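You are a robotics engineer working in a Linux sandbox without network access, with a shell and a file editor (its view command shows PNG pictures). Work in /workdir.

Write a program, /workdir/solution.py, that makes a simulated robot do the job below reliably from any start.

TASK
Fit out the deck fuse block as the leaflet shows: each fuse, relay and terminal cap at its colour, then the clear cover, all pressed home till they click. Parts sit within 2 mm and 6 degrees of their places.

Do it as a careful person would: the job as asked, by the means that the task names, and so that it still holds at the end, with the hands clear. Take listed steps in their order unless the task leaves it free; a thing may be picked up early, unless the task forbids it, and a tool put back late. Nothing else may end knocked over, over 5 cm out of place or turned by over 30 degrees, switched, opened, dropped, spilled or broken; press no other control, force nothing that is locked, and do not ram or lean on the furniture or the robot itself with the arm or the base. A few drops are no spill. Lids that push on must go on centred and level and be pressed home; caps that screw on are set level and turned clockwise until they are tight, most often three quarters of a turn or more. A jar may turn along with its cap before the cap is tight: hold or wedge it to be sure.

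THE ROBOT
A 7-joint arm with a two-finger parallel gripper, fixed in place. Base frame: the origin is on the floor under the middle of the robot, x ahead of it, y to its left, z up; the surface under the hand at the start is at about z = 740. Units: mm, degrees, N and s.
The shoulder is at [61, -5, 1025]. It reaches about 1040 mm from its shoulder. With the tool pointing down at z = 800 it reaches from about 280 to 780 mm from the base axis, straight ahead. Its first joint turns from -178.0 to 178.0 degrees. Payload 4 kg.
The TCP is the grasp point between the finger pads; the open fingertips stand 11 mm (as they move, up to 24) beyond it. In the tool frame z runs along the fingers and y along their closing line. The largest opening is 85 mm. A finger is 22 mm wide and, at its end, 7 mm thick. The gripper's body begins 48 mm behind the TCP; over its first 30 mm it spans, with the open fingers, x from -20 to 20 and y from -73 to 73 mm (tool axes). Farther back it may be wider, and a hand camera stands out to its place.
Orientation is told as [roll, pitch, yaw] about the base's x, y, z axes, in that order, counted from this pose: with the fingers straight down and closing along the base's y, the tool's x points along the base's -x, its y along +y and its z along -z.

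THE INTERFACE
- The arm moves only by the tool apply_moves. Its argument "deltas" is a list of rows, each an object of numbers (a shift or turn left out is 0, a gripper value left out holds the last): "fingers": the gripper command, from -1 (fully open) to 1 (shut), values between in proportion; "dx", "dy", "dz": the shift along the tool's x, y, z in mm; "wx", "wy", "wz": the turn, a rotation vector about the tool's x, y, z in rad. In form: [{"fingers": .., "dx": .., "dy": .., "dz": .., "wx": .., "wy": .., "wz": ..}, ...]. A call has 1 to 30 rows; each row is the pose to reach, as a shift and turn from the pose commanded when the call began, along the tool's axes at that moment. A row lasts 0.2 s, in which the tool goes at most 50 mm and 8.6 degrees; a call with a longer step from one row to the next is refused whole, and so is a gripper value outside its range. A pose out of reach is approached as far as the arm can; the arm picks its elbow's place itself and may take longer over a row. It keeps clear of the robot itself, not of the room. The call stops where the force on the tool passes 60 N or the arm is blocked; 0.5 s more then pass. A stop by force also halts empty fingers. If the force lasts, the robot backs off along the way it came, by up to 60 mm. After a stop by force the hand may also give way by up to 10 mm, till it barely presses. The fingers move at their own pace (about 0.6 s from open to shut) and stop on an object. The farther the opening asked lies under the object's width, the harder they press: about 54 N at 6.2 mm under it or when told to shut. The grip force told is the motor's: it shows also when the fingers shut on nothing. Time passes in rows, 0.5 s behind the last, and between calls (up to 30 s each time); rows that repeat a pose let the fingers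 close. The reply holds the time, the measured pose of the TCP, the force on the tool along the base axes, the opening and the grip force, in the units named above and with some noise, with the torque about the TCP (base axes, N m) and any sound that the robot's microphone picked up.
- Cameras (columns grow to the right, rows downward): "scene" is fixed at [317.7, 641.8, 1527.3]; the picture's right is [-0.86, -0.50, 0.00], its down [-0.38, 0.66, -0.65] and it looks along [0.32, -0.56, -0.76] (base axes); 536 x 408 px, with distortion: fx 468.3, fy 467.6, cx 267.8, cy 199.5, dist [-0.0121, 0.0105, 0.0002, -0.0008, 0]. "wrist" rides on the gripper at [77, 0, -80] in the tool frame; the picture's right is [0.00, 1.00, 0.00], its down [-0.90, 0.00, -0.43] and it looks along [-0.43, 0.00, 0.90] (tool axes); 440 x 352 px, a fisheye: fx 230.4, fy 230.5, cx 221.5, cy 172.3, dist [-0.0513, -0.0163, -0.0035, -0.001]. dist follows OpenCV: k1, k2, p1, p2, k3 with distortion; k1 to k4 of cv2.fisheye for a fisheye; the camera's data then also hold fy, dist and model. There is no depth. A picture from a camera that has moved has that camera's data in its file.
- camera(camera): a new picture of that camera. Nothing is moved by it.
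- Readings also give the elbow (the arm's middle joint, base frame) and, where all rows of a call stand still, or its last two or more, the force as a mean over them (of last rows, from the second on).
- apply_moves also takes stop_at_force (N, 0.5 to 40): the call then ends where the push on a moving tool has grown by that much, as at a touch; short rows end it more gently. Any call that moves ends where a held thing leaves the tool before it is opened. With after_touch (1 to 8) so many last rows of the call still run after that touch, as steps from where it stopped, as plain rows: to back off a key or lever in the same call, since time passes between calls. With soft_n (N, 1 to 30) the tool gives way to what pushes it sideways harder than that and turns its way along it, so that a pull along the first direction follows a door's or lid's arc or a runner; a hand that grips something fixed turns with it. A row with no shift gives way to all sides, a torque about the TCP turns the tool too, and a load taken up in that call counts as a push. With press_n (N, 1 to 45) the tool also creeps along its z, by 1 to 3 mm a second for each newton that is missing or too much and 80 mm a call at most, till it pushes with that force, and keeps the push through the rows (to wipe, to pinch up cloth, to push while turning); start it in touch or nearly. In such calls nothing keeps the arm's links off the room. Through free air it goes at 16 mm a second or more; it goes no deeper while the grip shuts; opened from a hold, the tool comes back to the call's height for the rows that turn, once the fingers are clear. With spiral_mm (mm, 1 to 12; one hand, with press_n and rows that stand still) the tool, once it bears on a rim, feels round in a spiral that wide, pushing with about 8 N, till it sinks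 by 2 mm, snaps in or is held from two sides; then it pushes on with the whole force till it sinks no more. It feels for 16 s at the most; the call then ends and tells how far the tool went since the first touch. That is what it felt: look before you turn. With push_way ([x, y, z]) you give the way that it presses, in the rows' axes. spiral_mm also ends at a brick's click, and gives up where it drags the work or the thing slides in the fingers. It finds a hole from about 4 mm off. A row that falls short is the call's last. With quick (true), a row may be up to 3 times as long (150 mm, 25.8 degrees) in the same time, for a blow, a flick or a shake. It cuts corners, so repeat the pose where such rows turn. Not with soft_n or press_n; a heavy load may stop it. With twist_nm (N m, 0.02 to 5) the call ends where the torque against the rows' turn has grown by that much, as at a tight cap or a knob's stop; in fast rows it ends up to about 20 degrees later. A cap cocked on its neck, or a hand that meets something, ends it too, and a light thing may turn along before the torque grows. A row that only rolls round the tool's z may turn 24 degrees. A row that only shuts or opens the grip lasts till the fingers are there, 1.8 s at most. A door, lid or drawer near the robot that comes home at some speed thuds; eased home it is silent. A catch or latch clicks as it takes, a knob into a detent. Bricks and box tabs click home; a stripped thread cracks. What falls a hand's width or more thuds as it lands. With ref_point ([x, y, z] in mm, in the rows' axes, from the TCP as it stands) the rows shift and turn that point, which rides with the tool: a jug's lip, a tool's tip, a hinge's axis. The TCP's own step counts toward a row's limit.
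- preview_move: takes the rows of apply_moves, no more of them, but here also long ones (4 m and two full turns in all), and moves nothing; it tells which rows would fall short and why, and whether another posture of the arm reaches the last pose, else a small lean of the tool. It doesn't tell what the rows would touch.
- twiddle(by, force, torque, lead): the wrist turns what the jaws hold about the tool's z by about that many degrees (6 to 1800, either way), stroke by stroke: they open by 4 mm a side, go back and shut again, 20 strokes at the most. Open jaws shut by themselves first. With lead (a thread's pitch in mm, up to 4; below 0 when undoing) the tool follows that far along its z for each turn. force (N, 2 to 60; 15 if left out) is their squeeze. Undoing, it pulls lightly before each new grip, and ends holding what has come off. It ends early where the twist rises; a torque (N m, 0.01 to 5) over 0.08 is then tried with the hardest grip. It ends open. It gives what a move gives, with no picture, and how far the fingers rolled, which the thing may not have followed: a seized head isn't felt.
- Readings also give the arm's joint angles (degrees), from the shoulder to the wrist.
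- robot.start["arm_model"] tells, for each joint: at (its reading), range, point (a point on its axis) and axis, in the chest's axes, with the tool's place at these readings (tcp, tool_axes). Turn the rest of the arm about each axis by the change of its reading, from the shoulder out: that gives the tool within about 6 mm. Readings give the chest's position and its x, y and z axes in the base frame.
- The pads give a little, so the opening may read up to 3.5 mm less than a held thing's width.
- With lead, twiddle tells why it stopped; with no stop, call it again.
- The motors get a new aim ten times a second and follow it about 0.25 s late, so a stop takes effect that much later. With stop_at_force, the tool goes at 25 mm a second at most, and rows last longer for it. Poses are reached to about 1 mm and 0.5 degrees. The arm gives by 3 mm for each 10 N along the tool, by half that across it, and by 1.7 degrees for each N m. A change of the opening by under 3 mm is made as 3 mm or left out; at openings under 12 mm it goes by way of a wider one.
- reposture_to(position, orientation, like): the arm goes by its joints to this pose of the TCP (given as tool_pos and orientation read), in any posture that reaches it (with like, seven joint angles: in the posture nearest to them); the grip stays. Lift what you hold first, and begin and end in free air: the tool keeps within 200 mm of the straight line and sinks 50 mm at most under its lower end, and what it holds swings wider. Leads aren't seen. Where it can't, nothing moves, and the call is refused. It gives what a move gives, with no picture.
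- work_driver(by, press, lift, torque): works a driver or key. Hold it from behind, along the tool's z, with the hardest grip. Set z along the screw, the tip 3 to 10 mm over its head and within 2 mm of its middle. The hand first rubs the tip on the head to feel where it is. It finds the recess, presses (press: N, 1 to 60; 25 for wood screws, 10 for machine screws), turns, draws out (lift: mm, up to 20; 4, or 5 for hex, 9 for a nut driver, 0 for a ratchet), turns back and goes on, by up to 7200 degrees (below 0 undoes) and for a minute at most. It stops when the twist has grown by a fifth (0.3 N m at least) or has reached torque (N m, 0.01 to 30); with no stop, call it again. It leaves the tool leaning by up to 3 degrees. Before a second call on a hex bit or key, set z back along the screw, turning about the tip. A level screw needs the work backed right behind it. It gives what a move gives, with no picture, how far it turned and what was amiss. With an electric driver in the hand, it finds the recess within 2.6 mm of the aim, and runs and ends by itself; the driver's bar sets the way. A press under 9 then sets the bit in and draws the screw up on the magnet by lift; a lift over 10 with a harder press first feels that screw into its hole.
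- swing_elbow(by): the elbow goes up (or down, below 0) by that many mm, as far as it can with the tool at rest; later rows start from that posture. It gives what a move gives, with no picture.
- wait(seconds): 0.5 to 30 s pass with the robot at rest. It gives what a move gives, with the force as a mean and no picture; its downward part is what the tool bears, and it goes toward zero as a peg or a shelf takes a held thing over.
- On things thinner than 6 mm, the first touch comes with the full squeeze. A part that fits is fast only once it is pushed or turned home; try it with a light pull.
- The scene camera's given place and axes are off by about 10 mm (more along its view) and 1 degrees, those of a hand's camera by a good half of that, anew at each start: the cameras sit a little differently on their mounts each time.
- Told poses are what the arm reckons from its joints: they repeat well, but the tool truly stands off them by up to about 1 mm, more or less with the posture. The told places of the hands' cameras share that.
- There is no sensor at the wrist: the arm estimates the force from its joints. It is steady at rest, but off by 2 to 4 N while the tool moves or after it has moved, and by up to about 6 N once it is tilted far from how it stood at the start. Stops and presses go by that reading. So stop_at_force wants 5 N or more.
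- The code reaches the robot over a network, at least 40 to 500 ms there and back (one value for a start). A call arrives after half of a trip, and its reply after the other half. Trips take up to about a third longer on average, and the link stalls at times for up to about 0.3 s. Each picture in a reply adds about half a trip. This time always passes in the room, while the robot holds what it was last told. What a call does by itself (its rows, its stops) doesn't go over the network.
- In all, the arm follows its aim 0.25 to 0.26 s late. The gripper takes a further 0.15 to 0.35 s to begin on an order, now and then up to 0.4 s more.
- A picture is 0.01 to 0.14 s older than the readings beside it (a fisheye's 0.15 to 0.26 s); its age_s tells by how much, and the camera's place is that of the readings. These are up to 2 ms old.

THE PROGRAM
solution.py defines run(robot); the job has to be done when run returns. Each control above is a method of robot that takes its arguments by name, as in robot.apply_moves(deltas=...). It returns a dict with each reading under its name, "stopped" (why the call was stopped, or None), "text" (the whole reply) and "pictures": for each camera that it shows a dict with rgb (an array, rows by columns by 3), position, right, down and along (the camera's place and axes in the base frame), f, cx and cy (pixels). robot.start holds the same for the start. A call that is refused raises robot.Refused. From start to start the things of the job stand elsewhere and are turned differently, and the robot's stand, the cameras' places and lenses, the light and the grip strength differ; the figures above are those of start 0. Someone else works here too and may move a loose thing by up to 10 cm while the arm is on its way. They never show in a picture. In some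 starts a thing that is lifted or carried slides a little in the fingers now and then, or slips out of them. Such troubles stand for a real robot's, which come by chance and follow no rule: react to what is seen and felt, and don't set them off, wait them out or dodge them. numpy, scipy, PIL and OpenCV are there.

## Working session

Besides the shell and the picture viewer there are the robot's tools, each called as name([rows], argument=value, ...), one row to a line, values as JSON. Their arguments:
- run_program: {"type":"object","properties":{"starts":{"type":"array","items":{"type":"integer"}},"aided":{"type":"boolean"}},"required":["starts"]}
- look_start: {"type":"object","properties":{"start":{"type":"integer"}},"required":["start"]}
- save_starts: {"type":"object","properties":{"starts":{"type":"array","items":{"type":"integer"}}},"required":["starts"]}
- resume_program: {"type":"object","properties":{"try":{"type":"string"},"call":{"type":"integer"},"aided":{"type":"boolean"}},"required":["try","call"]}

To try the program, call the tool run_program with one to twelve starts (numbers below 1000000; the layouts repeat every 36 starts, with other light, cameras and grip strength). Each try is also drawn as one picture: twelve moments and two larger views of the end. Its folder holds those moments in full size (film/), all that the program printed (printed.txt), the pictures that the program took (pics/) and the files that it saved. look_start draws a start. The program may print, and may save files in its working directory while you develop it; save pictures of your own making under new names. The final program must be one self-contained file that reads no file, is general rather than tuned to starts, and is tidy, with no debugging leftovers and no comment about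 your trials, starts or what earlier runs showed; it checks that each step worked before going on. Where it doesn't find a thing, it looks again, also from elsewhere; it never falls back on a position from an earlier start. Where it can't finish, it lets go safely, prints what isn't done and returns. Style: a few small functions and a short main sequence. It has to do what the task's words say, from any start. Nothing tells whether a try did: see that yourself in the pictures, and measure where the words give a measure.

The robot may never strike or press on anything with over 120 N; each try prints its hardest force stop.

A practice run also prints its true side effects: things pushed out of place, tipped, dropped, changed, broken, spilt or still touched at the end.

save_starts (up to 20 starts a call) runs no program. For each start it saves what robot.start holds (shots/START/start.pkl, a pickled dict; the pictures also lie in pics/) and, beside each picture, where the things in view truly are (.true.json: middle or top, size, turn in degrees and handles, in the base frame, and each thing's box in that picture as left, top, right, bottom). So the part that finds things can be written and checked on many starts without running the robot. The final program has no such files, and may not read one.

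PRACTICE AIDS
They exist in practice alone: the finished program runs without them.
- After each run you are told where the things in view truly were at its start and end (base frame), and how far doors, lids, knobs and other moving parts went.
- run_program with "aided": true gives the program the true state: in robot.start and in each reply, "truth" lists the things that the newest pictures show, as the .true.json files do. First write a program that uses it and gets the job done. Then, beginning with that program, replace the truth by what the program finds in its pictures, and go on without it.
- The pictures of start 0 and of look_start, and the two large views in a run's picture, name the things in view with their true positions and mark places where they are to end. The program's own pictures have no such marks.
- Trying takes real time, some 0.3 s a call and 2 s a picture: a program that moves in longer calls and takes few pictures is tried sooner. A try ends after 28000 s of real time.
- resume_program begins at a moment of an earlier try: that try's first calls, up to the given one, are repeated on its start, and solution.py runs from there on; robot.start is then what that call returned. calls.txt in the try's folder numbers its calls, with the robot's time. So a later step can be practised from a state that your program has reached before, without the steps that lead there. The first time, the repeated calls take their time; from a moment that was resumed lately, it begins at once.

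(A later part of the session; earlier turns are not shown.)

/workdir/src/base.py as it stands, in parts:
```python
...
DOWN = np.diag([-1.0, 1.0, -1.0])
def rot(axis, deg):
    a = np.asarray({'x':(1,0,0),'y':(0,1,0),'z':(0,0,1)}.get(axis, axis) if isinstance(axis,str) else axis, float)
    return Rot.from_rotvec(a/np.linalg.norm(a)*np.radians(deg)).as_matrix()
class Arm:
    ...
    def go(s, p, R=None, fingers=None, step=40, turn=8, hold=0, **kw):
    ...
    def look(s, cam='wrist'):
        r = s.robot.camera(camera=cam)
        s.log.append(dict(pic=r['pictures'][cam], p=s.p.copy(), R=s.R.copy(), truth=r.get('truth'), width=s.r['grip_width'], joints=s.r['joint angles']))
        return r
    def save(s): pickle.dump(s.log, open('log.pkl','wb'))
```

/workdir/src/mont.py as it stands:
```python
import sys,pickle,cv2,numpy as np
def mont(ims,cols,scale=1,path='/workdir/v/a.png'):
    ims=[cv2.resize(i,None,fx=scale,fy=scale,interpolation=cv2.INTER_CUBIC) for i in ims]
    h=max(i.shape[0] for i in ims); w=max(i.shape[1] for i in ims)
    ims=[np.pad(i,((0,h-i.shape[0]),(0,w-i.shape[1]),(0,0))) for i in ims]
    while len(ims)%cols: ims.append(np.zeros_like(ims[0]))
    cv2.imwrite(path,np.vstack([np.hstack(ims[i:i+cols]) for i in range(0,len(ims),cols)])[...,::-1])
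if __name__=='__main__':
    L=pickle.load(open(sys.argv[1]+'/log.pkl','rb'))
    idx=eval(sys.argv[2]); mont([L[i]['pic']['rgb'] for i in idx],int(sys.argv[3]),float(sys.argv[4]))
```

View /workdir/v/a.png

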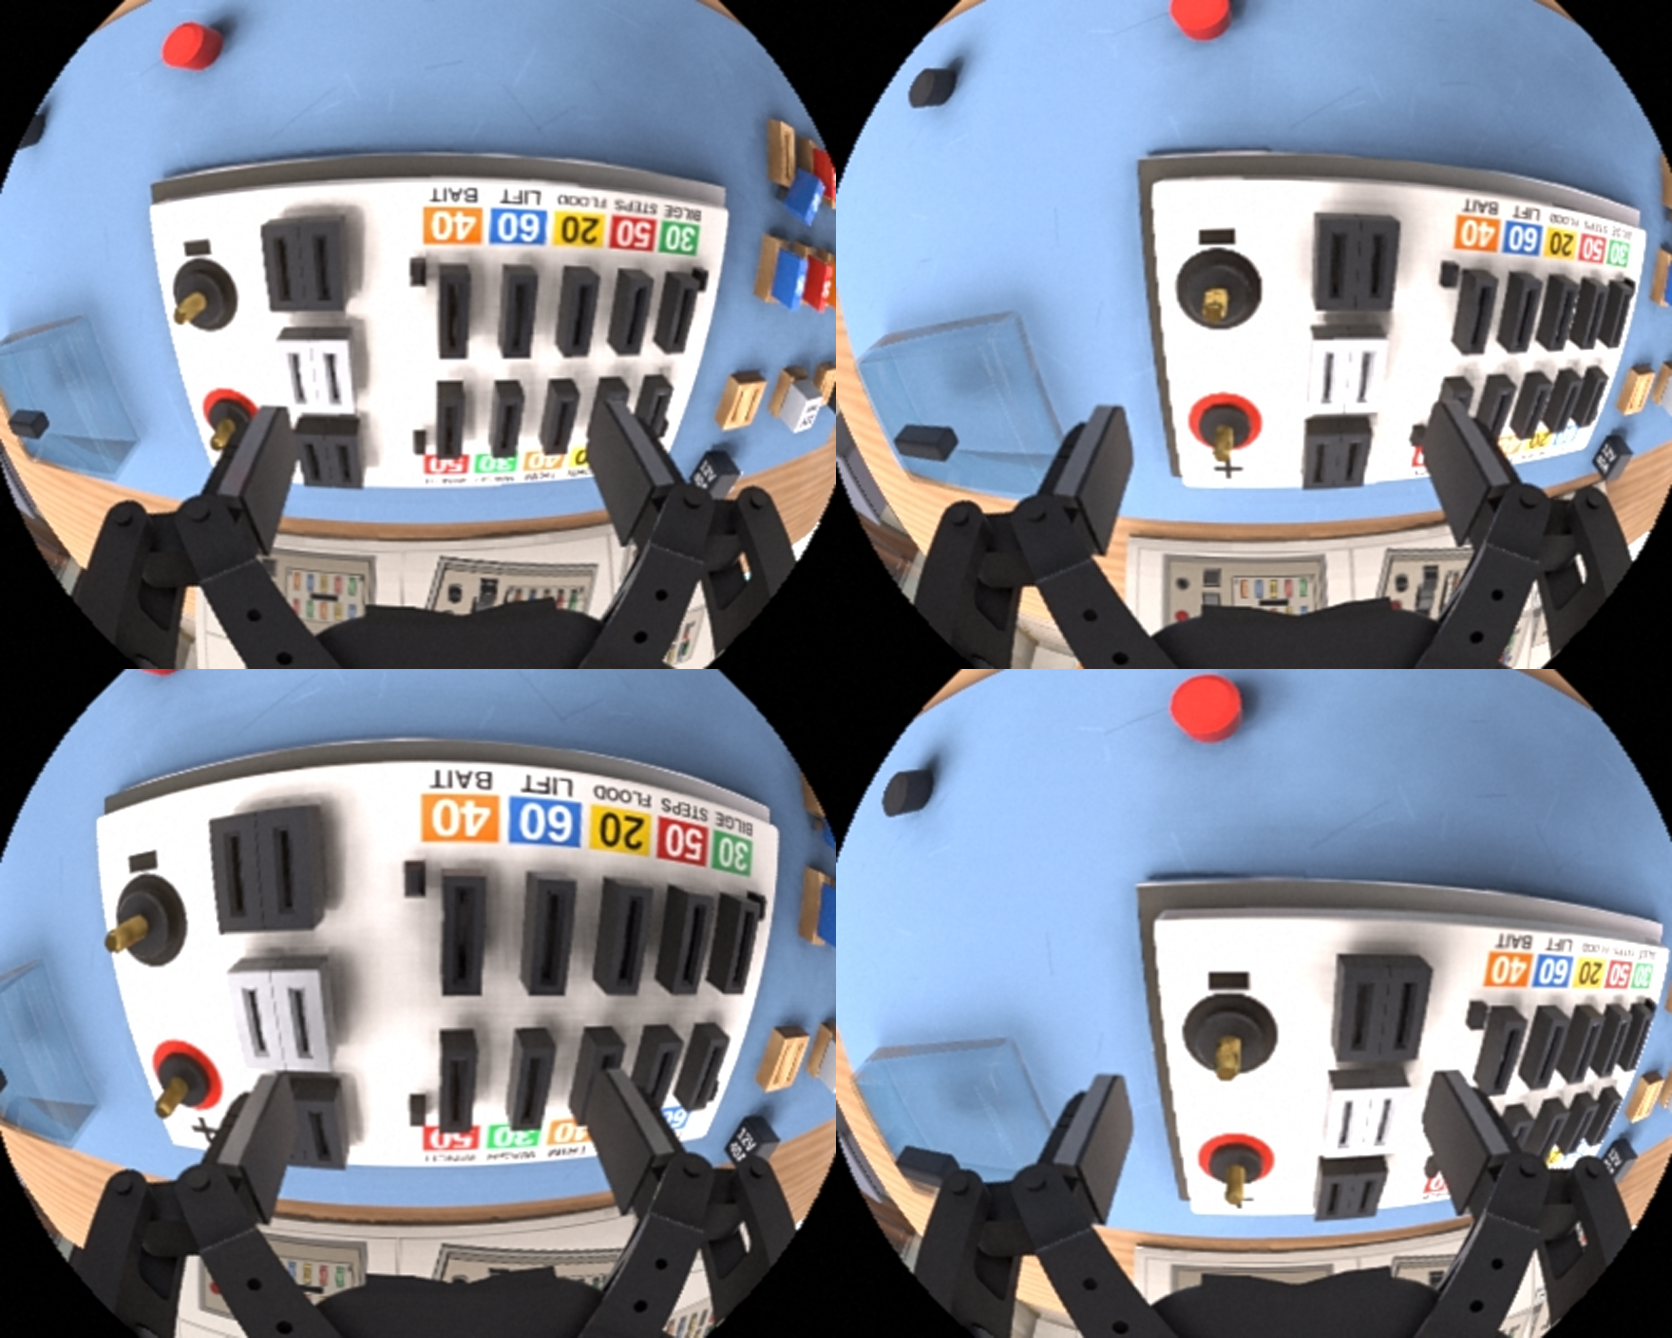

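```bash
cd /workdir; grep -n -i "short\|reach" runs/004_start0/printed.txt | head; cat src/base.py > solution.py; cat >> solution.py <<'EOF'
def run(robot):
    a = Arm(robot)
    r = a.go([600,0,950], DOWN)
    print(robot.preview_move(deltas=[dict(wz=1.5)])['text'])
    for p,R in [([720,70,1000],rot('y',-30)@DOWN),([720,-70,1000],rot('y',-30)@DOWN),([740,70,900],rot('y',-30)@DOWN),([740,-70,900],rot('y',-30)@DOWN),
                ([600,300,900],DOWN),([600,260,815],DOWN),([560,340,815],DOWN),([620,410,815],DOWN),([740,400,825],DOWN),([740,300,825],DOWN),([780,246,825],DOWN),([720,300,900],DOWN),([700,-230,900],DOWN),([720,-230,850],DOWN),([530,-67,850],DOWN),([560,-67,800],DOWN)]:
        r=a.go(p,R,hold=1); print(p, a.p, r['orientation'], r['stopped'], r['joint angles'], r['ft_force'], r['time_s'], round(a.dt,2))
        a.look()
    a.go([530,-67,900],DOWN)
    r=a.go([530,-67,900],rot('z',-120)@DOWN); print(r['text'])
    a.save()
EOF
```

```text
(no output)
```

run_program(starts=[0], aided=true)

```text
start 0: the program ran to its end; ended at 48 s after 36 calls; force stops 0; side effects: none; picture: runs/005_start0/film.png
truly, at the start (base frame, mm): blue maxi fuse middle [580.0, 243.0, 767.0], turned -117.0 degrees; blue maxi fuse middle [630.0, 236.0, 767.0], turned -90.0 degrees; yellow maxi fuse middle [594.0, 382.0, 753.0], turned 76.0 degrees; yellow maxi fuse middle [630.0, 380.0, 767.0], turned -90.0 degrees; orange maxi fuse middle [518.0, 339.0, 753.0], turned 3.0 degrees; orange maxi fuse middle [630.0, 308.0, 767.0], turned -90.0 degrees; green maxi fuse middle [595.0, 442.0, 753.0], turned -95.0 degrees; green maxi fuse middle [630.0, 344.0, 767.0], turned -90.0 degrees; red maxi fuse middle [560.0, 272.0, 767.0], turned -90.0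 degrees; red maxi fuse middle [630.0, 272.0, 767.0], turned -90.0 degrees; black plug-in relay middle [722.0, 401.0, 763.0], turned -125.0 degrees; grey plug-in relay middle [720.0, 303.0, 769.0], turned -90.0 degrees; black plug-in relay middle [782.0, 246.0, 763.0], turned 44.0 degrees; red terminal cap middle [528.0, -67.0, 761.0], turned 151.0 degrees; black terminal cap middle [529.0, -211.0, 761.0], turned 31.0 degrees; clear fuse cover middle [715.0, -232.0, 780.0], turned 96.0 degrees
truly, at the end (base frame, mm): blue maxi fuse middle [580.0, 243.0, 767.0], turned -117.0 degrees; blue maxi fuse middle [630.0, 236.0, 767.0], turned -90.0 degrees; yellow maxi fuse middle [594.0, 382.0, 753.0], turned 76.0 degrees; yellow maxi fuse middle [630.0, 380.0, 767.0], turned -90.0 degrees; orange maxi fuse middle [518.0, 339.0, 753.0], turned 3.0 degrees; orange maxi fuse middle [630.0, 308.0, 767.0], turned -90.0 degrees; green maxi fuse middle [595.0, 442.0, 753.0], turned -95.0 degrees; green maxi fuse middle [630.0, 344.0, 767.0], turned -90.0 degrees; red maxi fuse middle [560.0, 272.0, 767.0], turned -90.0 degrees; red maxi fuse middle [630.0, 272.0, 767.0], turned -90.0 degrees; black plug-in relay middle [722.0, 401.0, 763.0], turned -125.0 degrees; grey plug-in relay middle [720.0, 303.0, 769.0], turned -90.0 degrees; black plug-in relay middle [782.0, 246.0, 763.0], turned 44.0 degrees; red terminal cap middle [528.0, -67.0, 761.0], turned 151.0 degrees; black terminal cap middle [529.0, -211.0, 761.0], turned 31.0 degrees; clear fuse cover middle [715.0, -232.0, 780.0], turned 96.0 degrees
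0, 0.0] None [10.8, 33.2, 31.8, 81.3, -34.2, 43.6, -148.1] [-1.6, 2.0, 2.1] 7.8 1.37
[740, 70, 900] [740.1  69.6 899.4] [0.0, -30.0, 0.0] None [25.9, 42.8, 32.0, 85.4, -36.9, 30.1, -158.9] [-0.6, 0.2, 2.2] 10.4 2.23
[740, -70, 900] [740.4 -71.  900.1] [0.0, -30.0, 0.0] None [6.5, 41.5, 24.6, 85.1, -41.0, 31.4, -141.0] [-0.5, 1.2, 1.4] 12.8 1.98
[600, 300, 900] [599.7 299.7 899.1] [-0.1, -0.1, 0.0] None [56.4, 69.1, 87.6, 60.1, -70.4, 98.2, -175.4] [0.9, -0.3, 0.6] 16.6 3.27
[600, 260, 815] [599.9 259.3 814.2] [-0.1, -0.1, -0.1] None [56.6, 75.0, 85.2, 71.4, -74.2, 90.2, -165.9] [1.6, 0.5, 0.9] 18.7 1.84
[560, 340, 815] [560.3 339.2 814.3] [-0.2, -0.2, 0.0] None [64.6, 75.2, 85.3, 69.8, -74.4, 90.6, -175.3] [0.4, 0.4, 2.6] 20.8 1.26
[620, 410, 815] [566.3 345.9 814.1] [-0.1, -0.3, 0.0] None [63.6, 84.6, 102.1, 67.5, -89.6, 102.9, -175.5] [0.2, -0.1, 1.1] 23.0 1.89
[740, 400, 825] [568.5 346.3 814.4] [-0.1, -0.3, 0.6] None [63.3, 84.5, 102.0, 66.9, -89.6, 102.9, -175.2] [1.0, 0.3, 0.2] 24.5 1.23
[740, 300, 825] [569.3 246.5 814.4] [0.0, -0.3, 0.5] None [60.6, 80.5, 96.2, 80.3, -81.6, 97.4, -158.7] [1.1, 1.9, 2.1] 26.9 1.9
[780, 246, 825] [610.5 193.1 814.8] [0.0, -0.2, 0.6] None [52.3, 80.6, 95.9, 75.8, -82.4, 97.7, -154.9] [0.9, 0.3, 0.7] 28.7 1.6
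[720, 300, 900] [549.  246.4 889.6] [-0.1, -0.3, 0.5] None [62.8, 72.3, 98.3, 80.3, -73.7, 100.4, -159.2] [0.4, 0.1, 2.0] 30.9 1.64
[700, -230, 900] [ 534.6 -284.2  889.5] [-0.1, -0.2, 0.5] None [4.5, 67.6, 90.4, 78.8, -68.2, 94.5, -104.2] [1.5, 1.8, 0.0] 35.4 3.51
[720, -230, 850] [ 554.3 -283.8  839.5] [-0.1, -0.2, 0.5] None [4.1, 72.2, 87.5, 77.9, -72.2, 91.2, -105.9] [0.5, 1.1, 1.4] 37.3 1.31
[530, -67, 850] [ 362.3 -121.9  839.2] [-0.1, -0.3, 0.5] None [31.1, 64.9, 99.8, 127.7, -64.6, 82.0, -82.5] [1.6, 1.0, 0.4] 40.2 2.33
[560, -67, 800] [ 392.8 -122.5  788.4] [-0.1, -0.1, 0.5] None [29.5, 71.3, 92.0, 125.1, -73.6, 80.8, -84.8] [1.2, -0.3, 1.7] 42.2 1.6
time_s: 47.8
tool_pos: [361.9, -122.6, 889.3]
orientation: [0.2, 0.0, -105.5]
ft_force: [0.6, -0.4, -1.1]
ft_torque: [-0.07, 0.1, -0.05]
grip_width: 85.1
grasp_force: 0.0
joint angles: [22.0, 84.8, 128.1, 123.5, -62.3, 117.6, -175.4]
elbow: [455.1, 142.9, 1058.0]
out of reach, approached as far as the arm can: row 14 (row 14: joint 6, 7 at its end (1 is at the shoulder); short by 1.0 mm and 6.0 degrees)
joints allow a turn about the tool's z of: [0.0, -360.0]
chest position: [-0.0, -0.0, 1024.7]
chest axes: [[1.0, 0.0, 0.0], [0.0, 1.0, 0.0], [0.0, 0.0, 1.0]]
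```

```bash
cd /workdir; head -c 900 runs/005_start0/printed.txt; python3 - <<'EOF'
import sys; sys.path.insert(0,'src')
from mont import *
L=pickle.load(open('runs/005_start0/log.pkl','rb'))
mont([L[i]['pic']['rgb'][::-1,::-1] for i in (0,1,2,3)],2,1.9)
mont([L[i]['pic']['rgb'] for i in (4,5,6,7)],2,1.9,'v/b.png')
EOF
```

```text
would fall short: row 1 (row 1: joint 6, 7 at its end (1 is at the shoulder); short by 1.0 mm and 41.0 degrees; another posture of the arm reaches the last pose)
[720, 70, 1000] [719.8  69.7 999.2] [0.0, -30.0, 0.0] None [29.6, 34.2, 37.1, 81.6, -28.1, 41.7, -166.4] [-0.9, 0.1, 1.3] 5.3 2.67
[720, -70, 1000] [ 720.3  -70.7 1000. ] [0.0, -30.0, 0.0] None [10.8, 33.2, 31.8, 81.3, -34.2, 43.6, -148.1] [-1.6, 2.0, 2.1] 7.8 1.37
[740, 70, 900] [740.1  69.6 899.4] [0.0, -30.0, 0.0] None [25.9, 42.8, 32.0, 85.4, -36.9, 30.1, -158.9] [-0.6, 0.2, 2.2] 10.4 2.23
[740, -70, 900] [740.4 -71.  900.1] [0.0, -30.0, 0.0] None [6.5, 41.5, 24.6, 85.1, -41.0, 31.4, -141.0] [-0.5, 1.2, 1.4] 12.8 1.98
[600, 300, 900] [599.7 299.7 899.1] [-0.1, -0.1, 0.0] None [56.4, 69.1, 87.6, 60.1, -70.4, 98.2, -175.4] [0.9, -0.3, 0.6] 16.6 3.27
[600, 260, 815] [599.9 259.3 814.2] [-0.1, -0.1, -0.1] None [56.6, 75.0, 85.2,
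```

View /workdir/v/a.png

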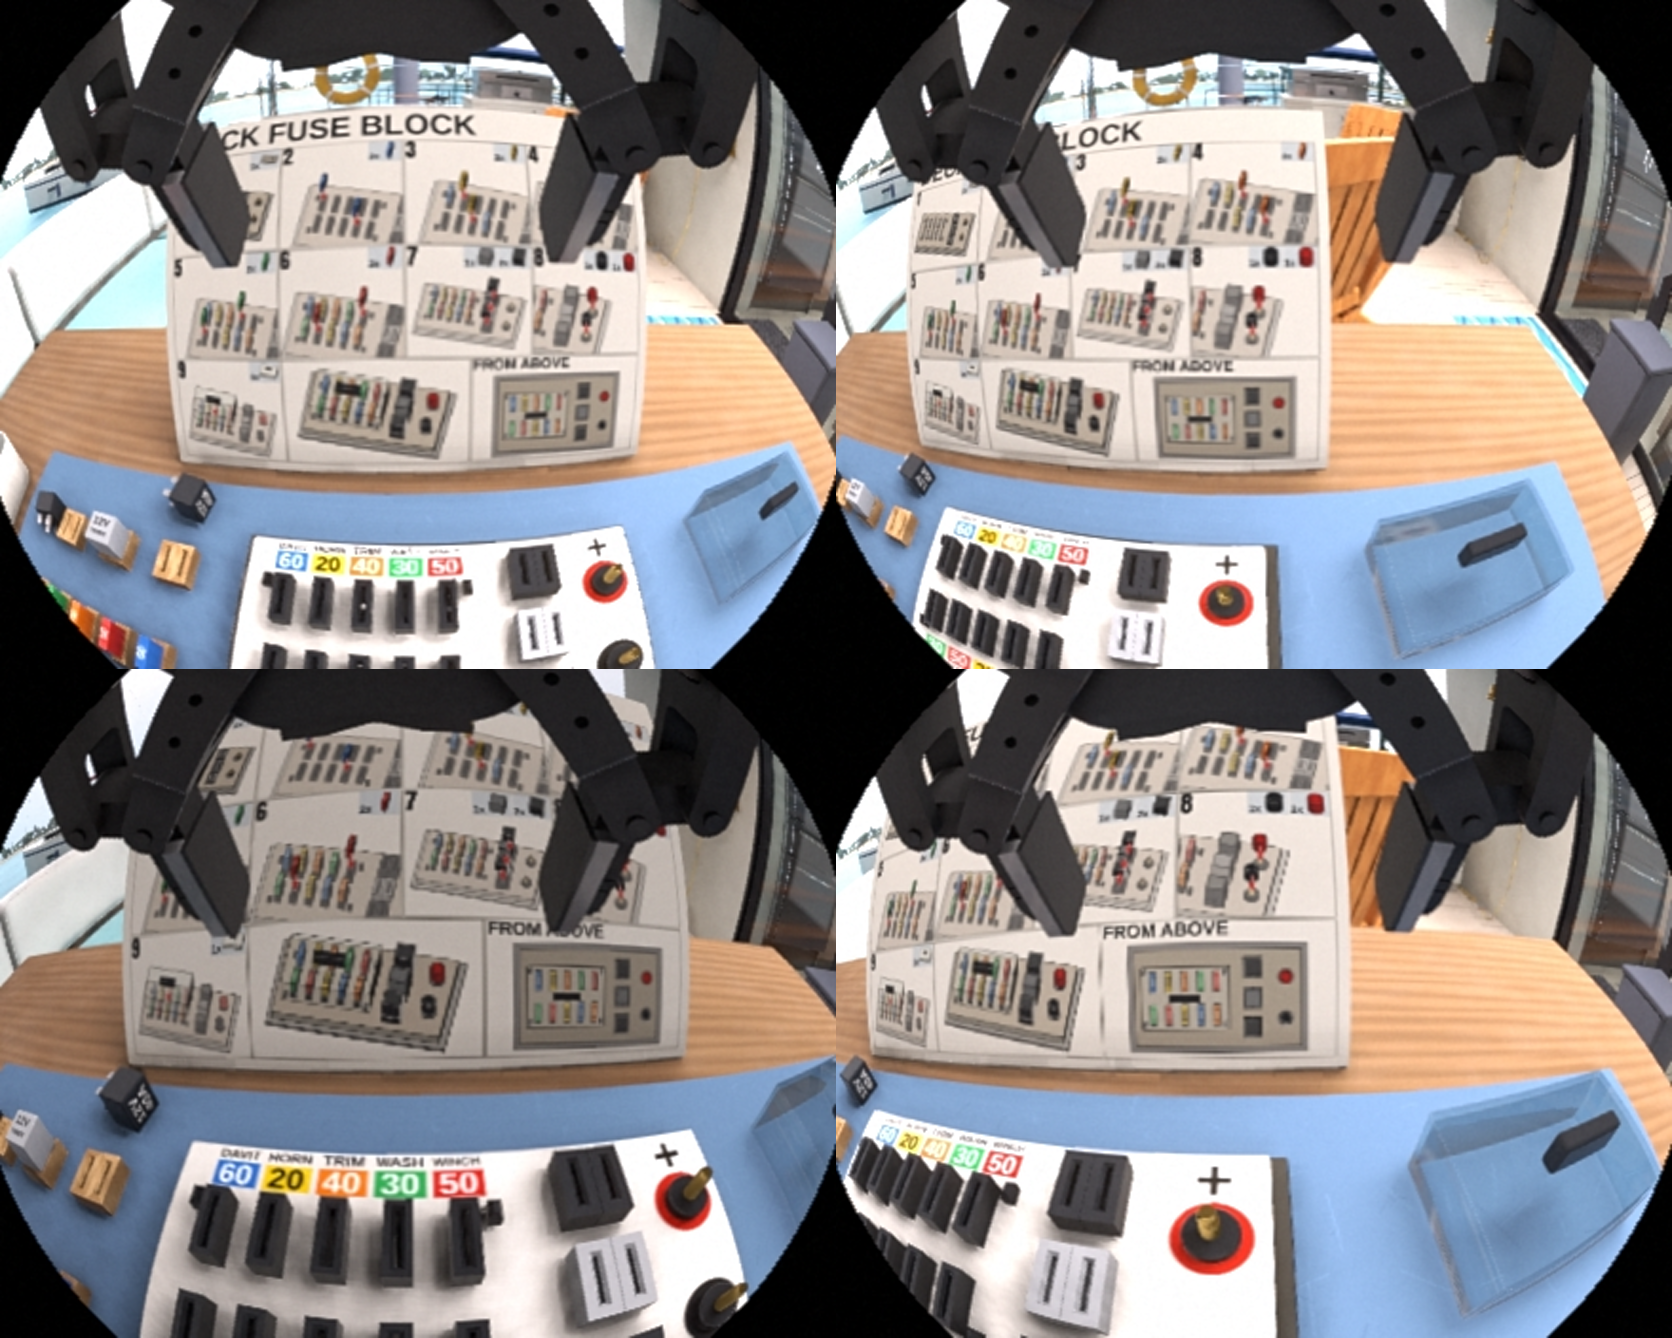

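View /workdir/v/b.png

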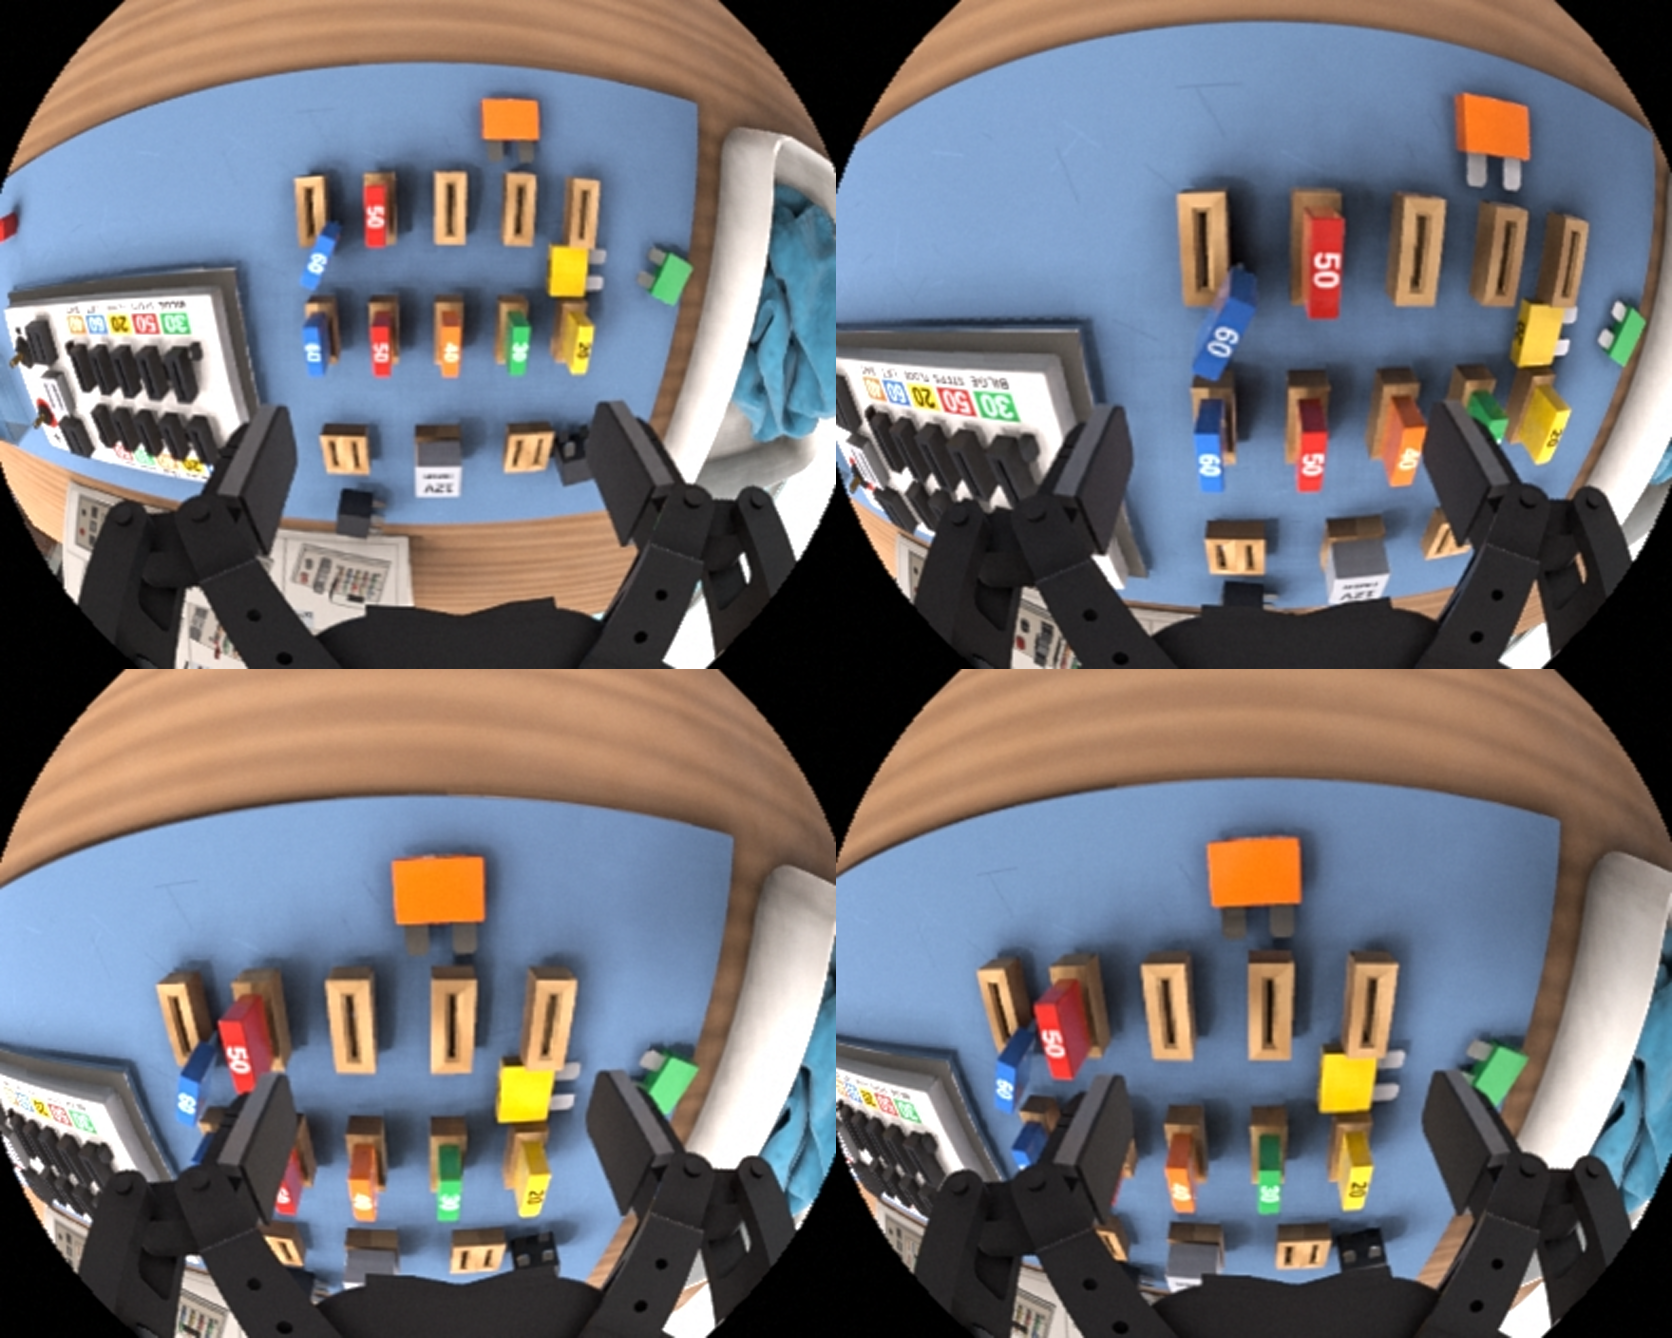

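```bash
cd /workdir
cat > src/base.py <<'EOF'
import numpy as np, cv2, pickle, time
from scipy.spatial.transform import Rotation as Rot
DOWN = np.diag([-1.0, 1.0, -1.0])
def rot(axis, deg):
    a = np.asarray({'x':(1,0,0),'y':(0,1,0),'z':(0,0,1)}.get(axis, axis) if isinstance(axis,str) else axis, float)
    return Rot.from_rotvec(a/np.linalg.norm(a)*np.radians(deg)).as_matrix()
SH=np.array([60.,0,1024.7]); L1,L2,L3=420.8,314.4,309.5
def fk(q):
    R=rot('z',q[0])@rot('y',q[1]); p=SH+R[:,2]*L1
    R=R@rot('z',-q[2])@rot('y',q[3]); p=p+R[:,2]*L2
    R=R@rot('z',-q[4])@rot('y',q[5])@rot('z',180-q[6])
    return p+R[:,2]*L3,R
def ik(p,R):
    w=np.asarray(p)-R[:,2]*L3-SH; d=np.linalg.norm(w)
    q1=np.degrees(np.arctan2(w[1],w[0]))
    q4=np.degrees(np.arccos(np.clip((d*d-L1*L1-L2*L2)/(2*L1*L2),-1,1)))
    q2=np.degrees(np.arccos(w[2]/d)-np.arctan2(L2*np.sin(np.radians(q4)),L1+L2*np.cos(np.radians(q4))))
    M=(rot('z',q1)@rot('y',q2+q4)).T@R
    a,b,c=Rot.from_matrix(M).as_euler('ZYZ',degrees=True)
    return np.array([q1,q2,0,q4,-a,b,(360-c)%360-180])
class Arm:
    def __init__(s, robot):
        s.robot = robot; s.fingers=-1; s.log=[]; s.take(robot.start); s.cp, s.cR = s.p.copy(), s.R.copy()
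    def take(s, r):
        s.r = r
        s.p = np.array(r['tool_pos'], float); s.q=np.array(r['joint angles'])
        s.R = Rot.from_euler('xyz', r['orientation'], degrees=True).as_matrix() @ DOWN
        return r
    def follow(s, poses, **kw):
        for k in range(0,len(poses),30):
            ch=poses[k:k+30]
            rows=[dict(fingers=float(s.fingers), **dict(zip(('dx','dy','dz','wx','wy','wz'), map(float, np.r_[s.cR.T@(p-s.cp), Rot.from_matrix(s.cR.T@R).as_rotvec()])))) for p,R in ch]
            t=time.time(); r=s.take(s.robot.apply_moves(deltas=rows, **kw)); s.dt=time.time()-t
            if r['stopped'] or 'out of reach' in r['text']:
                s.cp, s.cR = s.p.copy(), s.R.copy(); print('STOP',r['stopped'],[l for l in r['text'].split('\n') if 'reach' in l]); return r
            s.cp,s.cR=ch[-1]
        return r
    def go(s, p, R=None, fingers=None, step=40, turn=8, hold=0, **kw):
        R = s.cR if R is None else R; p=np.asarray(p,float)
        if fingers is not None: s.fingers = fingers
        w=Rot.from_matrix(s.cR.T @ R).as_rotvec()
        n = max(1, int(np.ceil(max(np.linalg.norm(p-s.cp)/step, np.degrees(np.linalg.norm(w))/turn))))
        return s.follow([(s.cp+(p-s.cp)*t, s.cR@Rot.from_rotvec(w*t).as_matrix()) for t in np.minimum(np.arange(1,n+1+hold)/n,1)],**kw)
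    def travel(s,p,R,hold=1):
        p=np.asarray(p,float); qa,qb=ik(s.cp,s.cR),ik(p,R)
        n=1
        while True:
            P=[fk(qa+(qb-qa)*t) for t in np.linspace(0,1,n+1)]
            P=[(np.r_[x[:2],max(x[2],s.cp[2]+(p[2]-s.cp[2])*t)],M) for (x,M),t in zip(P,np.linspace(0,1,n+1))]
            P[0]=(s.cp,s.cR);P[-1]=(p,R)
            if all(np.linalg.norm(b[0]-a[0])<45 and Rot.from_matrix(a[1].T@b[1]).magnitude()<np.radians(8.4) for a,b in zip(P,P[1:])): break
            n+=1
        return s.follow(P[1:]+P[-1:]*hold)
    def repost(s,p,R):
        t=time.time()
        r=s.take(s.robot.reposture_to(position=list(map(float,p)),orientation=list(map(float,Rot.from_matrix(R@DOWN).as_euler('xyz',degrees=True))),like=list(map(float,ik(p,R)))))
        s.dt=time.time()-t; s.cp,s.cR=np.array(p,float),R; return r
    def look(s, cam='wrist'):
        r = s.robot.camera(camera=cam)
        s.log.append(dict(pic=r['pictures'][cam], cam=cam, p=s.p.copy(), R=s.R.copy(), truth=r.get('truth'), width=s.r['grip_width'], joints=s.r['joint angles']))
        return r
    def save(s): pickle.dump(s.log, open('log.pkl','wb'))
def view(target,yaw,dist,tilt=25):
    R=rot('z',yaw)@rot('y',tilt-25.6+15)@DOWN
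    ax=R@np.array([-0.43,0,0.903]); ax=R@rot('y',-8)@np.array([-0.43,0,0.903])
    return np.asarray(target)-ax*dist-R@np.array([77,0,-80.]),R
EOF
cat src/base.py > solution.py; cat >> solution.py <<'EOF'
def run(robot):
    np.set_printoptions(precision=1,suppress=True)
    a = Arm(robot)
    T=robot.start['truth']; T=T['things'] if isinstance(T,dict) else T
    g=[t for t in T if t['name'].startswith('grey')][0]['centre']
    o=np.array([g[0]-720,g[1]-303,0])
    r=a.repost([500,0,1000],rot('z',180)@DOWN); print(r['text'],a.dt)
    a.look()
    def at(p,R):
        q=ik(p,R)
        if not(q[3]>12 and 12<q[5]<112 and abs(q[6])<168): print('skip',p,q); return
        r=a.travel(p,R); print(np.array(p), a.p-p, a.q, a.q-q, r['time_s'], round(a.dt,2)); a.look()
    for yaw,t,p in [(180,0,[640,30,900]),(180,0,[640,80,830]),(180,0,[640,-30,830]),(90,0,[680,30,830]),(90,0,[680,-70,830]),(90,15,[680,20,850]),(30,0,[690,0,840]),(270,0,[680,50,830]),(270,0,[680,-30,830]),(270,15,[680,20,850]),(330,0,[690,0,840]),(180,-20,[660,30,850]),(180,20,[630,30,850]),
                    (180,0,[570,300,900]),(180,0,[540,260,820]),(180,0,[560,380,820]),(90,0,[600,260,820]),(90,0,[600,400,820]),(270,0,[600,240,820]),(270,0,[600,360,820]),(180,20,[700,380,830]),(270,0,[680,340,825]),(180,20,[740,250,830]),(90,0,[710,260,825]),
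                    (180,0,[670,-230,900]),(180,0,[680,-230,850]),(90,0,[715,-230,850]),(270,0,[715,-230,850]),(180,0,[510,-67,810]),(180,-25,[510,-67,810]),(180,0,[510,-211,810])]:
        at(np.array(p)+o,rot('z',yaw)@rot('y',t)@DOWN)
    at(np.array([500,50,900])+o,rot('z',180)@DOWN); a.look('scene')
    at(np.array([500,50,900])+o,rot('x',45)@rot('z',90)@DOWN); a.look('scene')
    at(np.array([500,50,900])+o,rot('x',-45)@rot('z',90)@DOWN); a.look('scene')
    a.save()
EOF
python3 - <<'EOF'
import sys; sys.path.insert(0,'src')
from base import *
np.set_printoptions(precision=2,suppress=True)
for s in (0,1,5):
    st=pickle.load(open(f'shots/{s}/start.pkl','rb'))
    p,R=fk(st['joint angles']); print(p,st['tool_pos'],Rot.from_matrix(R@DOWN).as_euler('xyz',degrees=True)); print(ik(p,R), fk(ik(p,R))[0])
EOF
```

```text
[ 480.01 -105.63 1057.17] [487.6, -105.9, 1054.6] [-0.01  0.    0.12]
[ -14.11   17.2     0.     83.8     0.01   79.   -165.78] [ 480.01 -105.63 1057.17]
[ 411.77  339.66 1013.15] [410.9, 340.4, 1013.2] [ 0.13 -0.02  0.  ]
[ 43.95  25.99   0.    78.8   -0.08  75.1  136.08] [ 411.77  339.66 1013.15]
[ 464.35   89.79 1098.86] [450.9, 90.2, 1104.0] [ 0.01 -0.01 -0.02]
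[ 12.52  13.85   0.    80.7   -0.    85.44 167.46] [ 464.35   89.79 1098.86]
```

run_program(starts=[0,3], aided=true)

```text
start 0: the program ran to its end; ended at 124 s after 73 calls; force stops 0; side effects: none; picture: runs/006_start0/film.png
truly, at the start (base frame, mm): blue maxi fuse middle [580.0, 243.0, 767.0], turned -117.0 degrees; blue maxi fuse middle [630.0, 236.0, 767.0], turned -90.0 degrees; yellow maxi fuse middle [594.0, 382.0, 753.0], turned 76.0 degrees; yellow maxi fuse middle [630.0, 380.0, 767.0], turned -90.0 degrees; orange maxi fuse middle [518.0, 339.0, 753.0], turned 3.0 degrees; orange maxi fuse middle [630.0, 308.0, 767.0], turned -90.0 degrees; green maxi fuse middle [595.0, 442.0, 753.0], turned -95.0 degrees; green maxi fuse middle [630.0, 344.0, 767.0], turned -90.0 degrees; red maxi fuse middle [560.0, 272.0, 767.0], turned -90.0 degrees; red maxi fuse middle [630.0, 272.0, 767.0], turned -90.0 degrees; black plug-in relay middle [722.0, 401.0, 763.0], turned -125.0 degrees; grey plug-in relay middle [720.0, 303.0, 769.0], turned -90.0 degrees; black plug-in relay middle [782.0, 246.0, 763.0], turned 44.0 degrees; red terminal cap middle [528.0, -67.0, 761.0], turned 151.0 degrees; black terminal cap middle [529.0, -211.0, 761.0], turned 31.0 degrees; clear fuse cover middle [715.0, -232.0, 780.0], turned 96.0 degrees
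truly, at the end (base frame, mm): blue maxi fuse middle [580.0, 243.0, 767.0], turned -117.0 degrees; blue maxi fuse middle [630.0, 236.0, 767.0], turned -90.0 degrees; yellow maxi fuse middle [594.0, 382.0, 753.0], turned 76.0 degrees; yellow maxi fuse middle [630.0, 380.0, 767.0], turned -90.0 degrees; orange maxi fuse middle [518.0, 339.0, 753.0], turned 3.0 degrees; orange maxi fuse middle [630.0, 308.0, 767.0], turned -90.0 degrees; green maxi fuse middle [595.0, 442.0, 753.0], turned -95.0 degrees; green maxi fuse middle [630.0, 344.0, 767.0], turned -90.0 degrees; red maxi fuse middle [560.0, 272.0, 767.0], turned -90.0 degrees; red maxi fuse middle [630.0, 272.0, 767.0], turned -90.0 degrees; black plug-in relay middle [722.0, 401.0, 763.0], turned -125.0 degrees; grey plug-in relay middle [720.0, 303.0, 769.0], turned -90.0 degrees; black plug-in relay middle [782.0, 246.0, 763.0], turned 44.0 degrees; red terminal cap middle [528.0, -67.0, 761.0], turned 151.0 degrees; black terminal cap middle [529.0, -211.0, 761.0], turned 31.0 degrees; clear fuse cover middle [715.0, -232.0, 780.0], turned 96.0 degrees
3 -0.3 -1.7] 54.5 1.51
[560. 380. 820.] [-0.3  0.1 -0.1] [ 36.4  55.   -1.7  60.9   1.5  64.  -38. ] [-0.8 -0.  -1.7  0.2  1.5 -0.3 -0.8] 56.8 1.6
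[600. 260. 820.] [-0.2 -0.2  0.5] [  34.9   51.8   19.2   69.8  -17.4   61.1 -104. ] [  9.2   0.6  19.2   0.7 -17.4   1.4  11.7] 60.5 3.06
[600. 400. 820.] [-0.8 -0.1  0.2] [  43.    62.3   19.8   46.   -18.3   73.9 -118.1] [  6.5   0.3  19.8   0.9 -18.3   1.    8.4] 63.0 1.59
[600. 240. 820.] [ 0.4 -0.3 -0.2] [ 13.6  52.2 -20.7  70.9  18.8  60.   53.7] [-10.4   2.  -20.7  -0.5  18.8   1.6 -12.3] 68.9 5.12
[600. 360. 820.] [-0.3  0.7  0. ] [ 26.2  59.9 -19.6  53.2  18.   69.4  47.1] [ -7.5   1.8 -19.6  -0.6  18.    1.3  -9.2] 71.1 1.37
[700. 380. 830.] [-0.2  0.1  0.2] [ 37.7  59.5   6.4  52.4   7.2  51.9 -39. ] [ 2.3 -0.2  6.4  0.4 -7.2 -0.8  3.6] 75.1 2.84
[680. 340. 825.] [-0.2  0.  -0.3] [ 25.7  70.7 -15.2  26.1  14.3  84.1  57.8] [ -3.    1.  -15.2  -0.7  14.3   0.7  -3.5] 79.0 3.15
[740. 250. 830.] [-0.1 -0.1  0.2] [ 25.1  55.3   3.6  61.8   7.   44.7 -27.7] [ 1.6 -0.1  3.6  0.1 -4.1 -0.3  2.5] 82.9 2.93
[710. 260. 825.] [-0.3  0.3 -0.6] [  25.6   68.1   16.6   31.2  -15.4   82.1 -107.1] [  3.8   0.3  16.6  -0.  -15.4   1.1   4.7] 86.8 2.13
[ 670. -230.  900.] [-0.5  0.  -0.3] [-20.7  54.6   0.   46.3   0.2  79.2  20.6] [-0.  -0.   0.   0.1  0.2 -0.  -0.1] 91.0 3.17
[ 680. -230.  850.] [-0.3 -0.3  0. ] [-20.4  58.5   0.1  47.1   0.1  74.4  20.3] [-0.   0.   0.1 -0.2  0.1  0.1 -0.1] 92.9 1.54
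[ 715. -230.  850.] [ 0.   0.5 -0.1] [-15.7  65.5  15.8  32.3 -14.6  83.4 -65.7] [  3.6   0.1  15.8   0.2 -14.6   0.8   5. ] 96.6 2.89
[ 715. -230.  850.] [-0.4 -0.2 -0.2] [-22.2  65.6 -11.   32.5  10.   82.2 106.5] [ -2.9   0.2 -11.    0.4  10.   -0.4  -2.8] 102.5 4.86
[510. -67. 810.] [-0.5  0.   0.7] [ -3.2  36.9   8.1 103.6  -7.5  39.9  15.4] [ 5.3 -0.1  8.1  0.5 -7.5  0.   6.9] 106.2 2.65
[510. -67. 810.] [0.  0.4 0.4] [-1.4 52.6 10.1 74.9 -4.2 77.8 11.2] [ 5.2  0.  10.1  0.3 -7.   0.1  5.8] 108.4 1.51
[ 510. -211.  810.] [-0.3 -0.7  0. ] [-20.8  40.9   7.2  94.6  -6.8  44.9  31.1] [ 4.3 -0.   7.2  0.3 -6.8  0.1  6. ] 110.8 1.87
[500.  50. 900.] [-0.6  0.2 -0.3] [ 11.7  27.    7.7 100.3  -4.3  52.9  -2.3] [ 5.2 -0.2  7.7  0.4 -4.3 -0.   4.2] 113.7 2.34
[500.  50. 900.] [-0.2 -0.8 -0.3] [-12.9  38.9  12.7 100.1 -50.5  74.2 -36.8] [ 8.1  0.3 12.7  0.3 -5.5  5.3  4.9] 118.1 3.26
[500.  50. 900.] [-0.3  0.4 -0.3] [  54.8   47.9   40.1   91.2   14.1   67.5 -118.3] [ 23.4   5.1  40.1   0.9 -24.  -10.2  22. ] 123.1 3.96

start 3: the program ran to its end; ended at 107 s after 63 calls; force stops 0; side effects: none; picture: runs/006_start3/film.png
truly, at the start (base frame, mm): blue maxi fuse middle [510.0, -64.0, 767.0], turned -90.0 degrees; blue maxi fuse middle [600.0, -87.0, 753.0], turned 1.0 degrees; yellow maxi fuse middle [478.0, 135.0, 753.0], turned 25.0 degrees; yellow maxi fuse middle [580.0, 80.0, 767.0], turned -90.0 degrees; orange maxi fuse middle [510.0, 8.0, 767.0], turned -90.0 degrees; orange maxi fuse middle [580.0, 8.0, 767.0], turned -90.0 degrees; green maxi fuse middle [564.0, 147.0, 753.0], turned 20.0 degrees; green maxi fuse middle [580.0, 44.0, 767.0], turned -90.0 degrees; red maxi fuse middle [510.0, -28.0, 767.0], turned -90.0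 degrees; red maxi fuse middle [580.0, -28.0, 767.0], turned -90.0 degrees; black plug-in relay middle [649.0, 156.0, 763.0], turned 64.0 degrees; grey plug-in relay middle [670.0, 3.0, 769.0], turned -90.0 degrees; black plug-in relay middle [670.0, -59.0, 769.0], turned -90.0 degrees; red terminal cap middle [498.0, -392.0, 761.0], turned 19.0 degrees; black terminal cap middle [543.0, -525.0, 761.0], turned 127.0 degrees; clear fuse cover middle [635.0, -515.0, 780.0], turned -90.0 degrees
truly, at the end (base frame, mm): blue maxi fuse middle [600.0, -87.0, 753.0], turned 1.0 degrees; black plug-in relay middle [649.0, 156.0, 763.0], turned 64.0 degrees; red terminal cap middle [498.0, -392.0, 761.0], turned 19.0 degrees; black terminal cap middle [543.0, -525.0, 761.0], turned 127.0 degrees; clear fuse cover middle [635.0, -515.0, 780.0], turned -90.0 degrees; fuse kit board middle [595.0, -255.0, 751.0], turned -90.0 degrees; deck fuse block middle [625.0, -255.0, 773.0], turned -90.0 degrees; fuse block leaflet middle [895.0, -252.0, 873.0], turned -86.0 degrees
 [-2.8  0.2 -4.  -0.1  4.4 -0.8 -3.5] 44.9 2.56
[520.   0. 900.] [-0.3 -0.1 -0.1] [ 3.9 28.8  6.  97.  -3.6 54.2  3.6] [ 3.9 -0.3  6.   0.5 -3.6 -0.2  3.6] 48.0 2.9
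[490. -40. 820.] [-0.2 -0.2 -0.1] [ -2.   33.8   5.1 107.4  -4.5  39.    9.8] [ 3.3 -0.1  5.1  0.2 -4.5  0.1  4.5] 50.2 1.82
[510.  80. 820.] [-0.4  0.4 -0.2] [ 13.9  36.2   5.7 102.4  -4.9  41.8  -5.4] [ 3.8  0.1  5.7  0.2 -4.9  0.2  4.7] 52.4 1.61
[550. -40. 820.] [-0.1  0.1 -0.3] [ 13.5  41.7  29.3  96.  -25.7  49.1 -63.4] [ 18.2   2.3  29.3   1.  -25.7   3.6  21.9] 56.1 2.64
[550. 100. 820.] [-0.7  0.4 -0.5] [ 30.6  42.9  31.2  94.3 -27.2  50.5 -78.7] [ 19.1   2.6  31.2   1.1 -27.2   4.   22.8] 58.7 1.92
[550. -60. 820.] [ 0.1  0.1 -0.1] [-19.   41.4 -19.   94.2  17.2  47.   82.5] [-12.    1.8 -19.   -0.4  17.2   1.2 -14.5] 64.7 4.6
[550.  60. 820.] [-0.8  0.6 -0.2] [ -4.5  41.3 -18.3  94.4  16.8  46.9  68.7] [-11.5   1.7 -18.3  -0.2  16.8   1.1 -14.3] 66.9 1.71
[650.  80. 830.] [ 0.2  0.2 -0.2] [14.9 40.2  8.7 95.8 -5.6 24.5 -4.5] [  5.5   0.    8.7   0.2 -13.3  -0.1  11.3] 70.8 3.4
[630.  40. 825.] [ 0.  -0.3 -0.3] [ -5.1  49.  -17.1  75.9  15.3  57.3  75.6] [ -9.1   1.5 -17.1  -0.4  15.3   1.1 -10.4] 74.8 3.28
[690. -50. 830.] [-0.5  0.2 -0.1] [-3.5 43.7  3.3 87.6 -8.3 29.2 12.1] [ 1.9 -0.   3.3 -0.1 -4.4  0.5  3.6] 78.6 2.94
[660. -40. 825.] [-0.2  0.1  0. ] [ 10.1  53.1  29.4  69.1 -26.   64.1 -69.4] [ 13.9   2.   29.4   0.8 -26.    3.5  16.8] 82.6 2.28
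skip [ 620. -530.  900.] [-43.4  76.5   0.    0.   -0.  103.5  43.4]
skip [ 630. -530.  850.] [-42.9  80.2   0.    0.   -0.   99.8  42.9]
skip [ 665. -530.  850.] [-41.2  80.5   0.    0.   -0.   99.5 -48.8]
skip [ 665. -530.  850.] [-41.2  80.5   0.    0.    0.   99.5 131.2]
[ 460. -367.  810.] [-1.2 -0.2 -0.4] [-39.5  45.5   5.6  84.2  -5.2  50.6  47. ] [ 3.  -0.   5.6  0.2 -5.2  0.1  4.5] 86.3 2.03
[ 460. -367.  810.] [0.3 0.1 0.4] [-29.4  60.3  13.2  57.3   3.6  83.   37.1] [  5.3   0.1  13.2   0.5 -10.4  -1.1   6.5] 88.7 1.7
[ 460. -511.  810.] [0.6 0.4 0. ] [-49.9  58.8   5.4  54.2  -4.9  67.3  54.8] [ 2.   0.   5.4 -0.2 -4.9  0.4  2.9] 91.8 2.46
[ 450. -250.  900.] [-0.4 -0.2 -0.3] [-29.5  29.5   5.   95.9  -2.9  54.9  35.7] [ 3.2  0.1  5.   0.  -2.9  0.2  3. ] 95.5 2.83
[ 450. -250.  900.] [ 0.5 -0.2 -0.1] [-42.8  54.   15.8  66.7 -36.  101.4 -26.9] [ 7.4  0.7 15.8  0.  -8.9  4.7  7. ] 100.1 3.28
[ 450. -250.  900.] [ 0.4  0.1 -0.4] [ 33.8  43.2  58.1 116.9  18.2  26.7 -93.5] [ 38.4  11.6  58.1   1.4 -46.3 -24.6  42.7] 105.9 3.8
```

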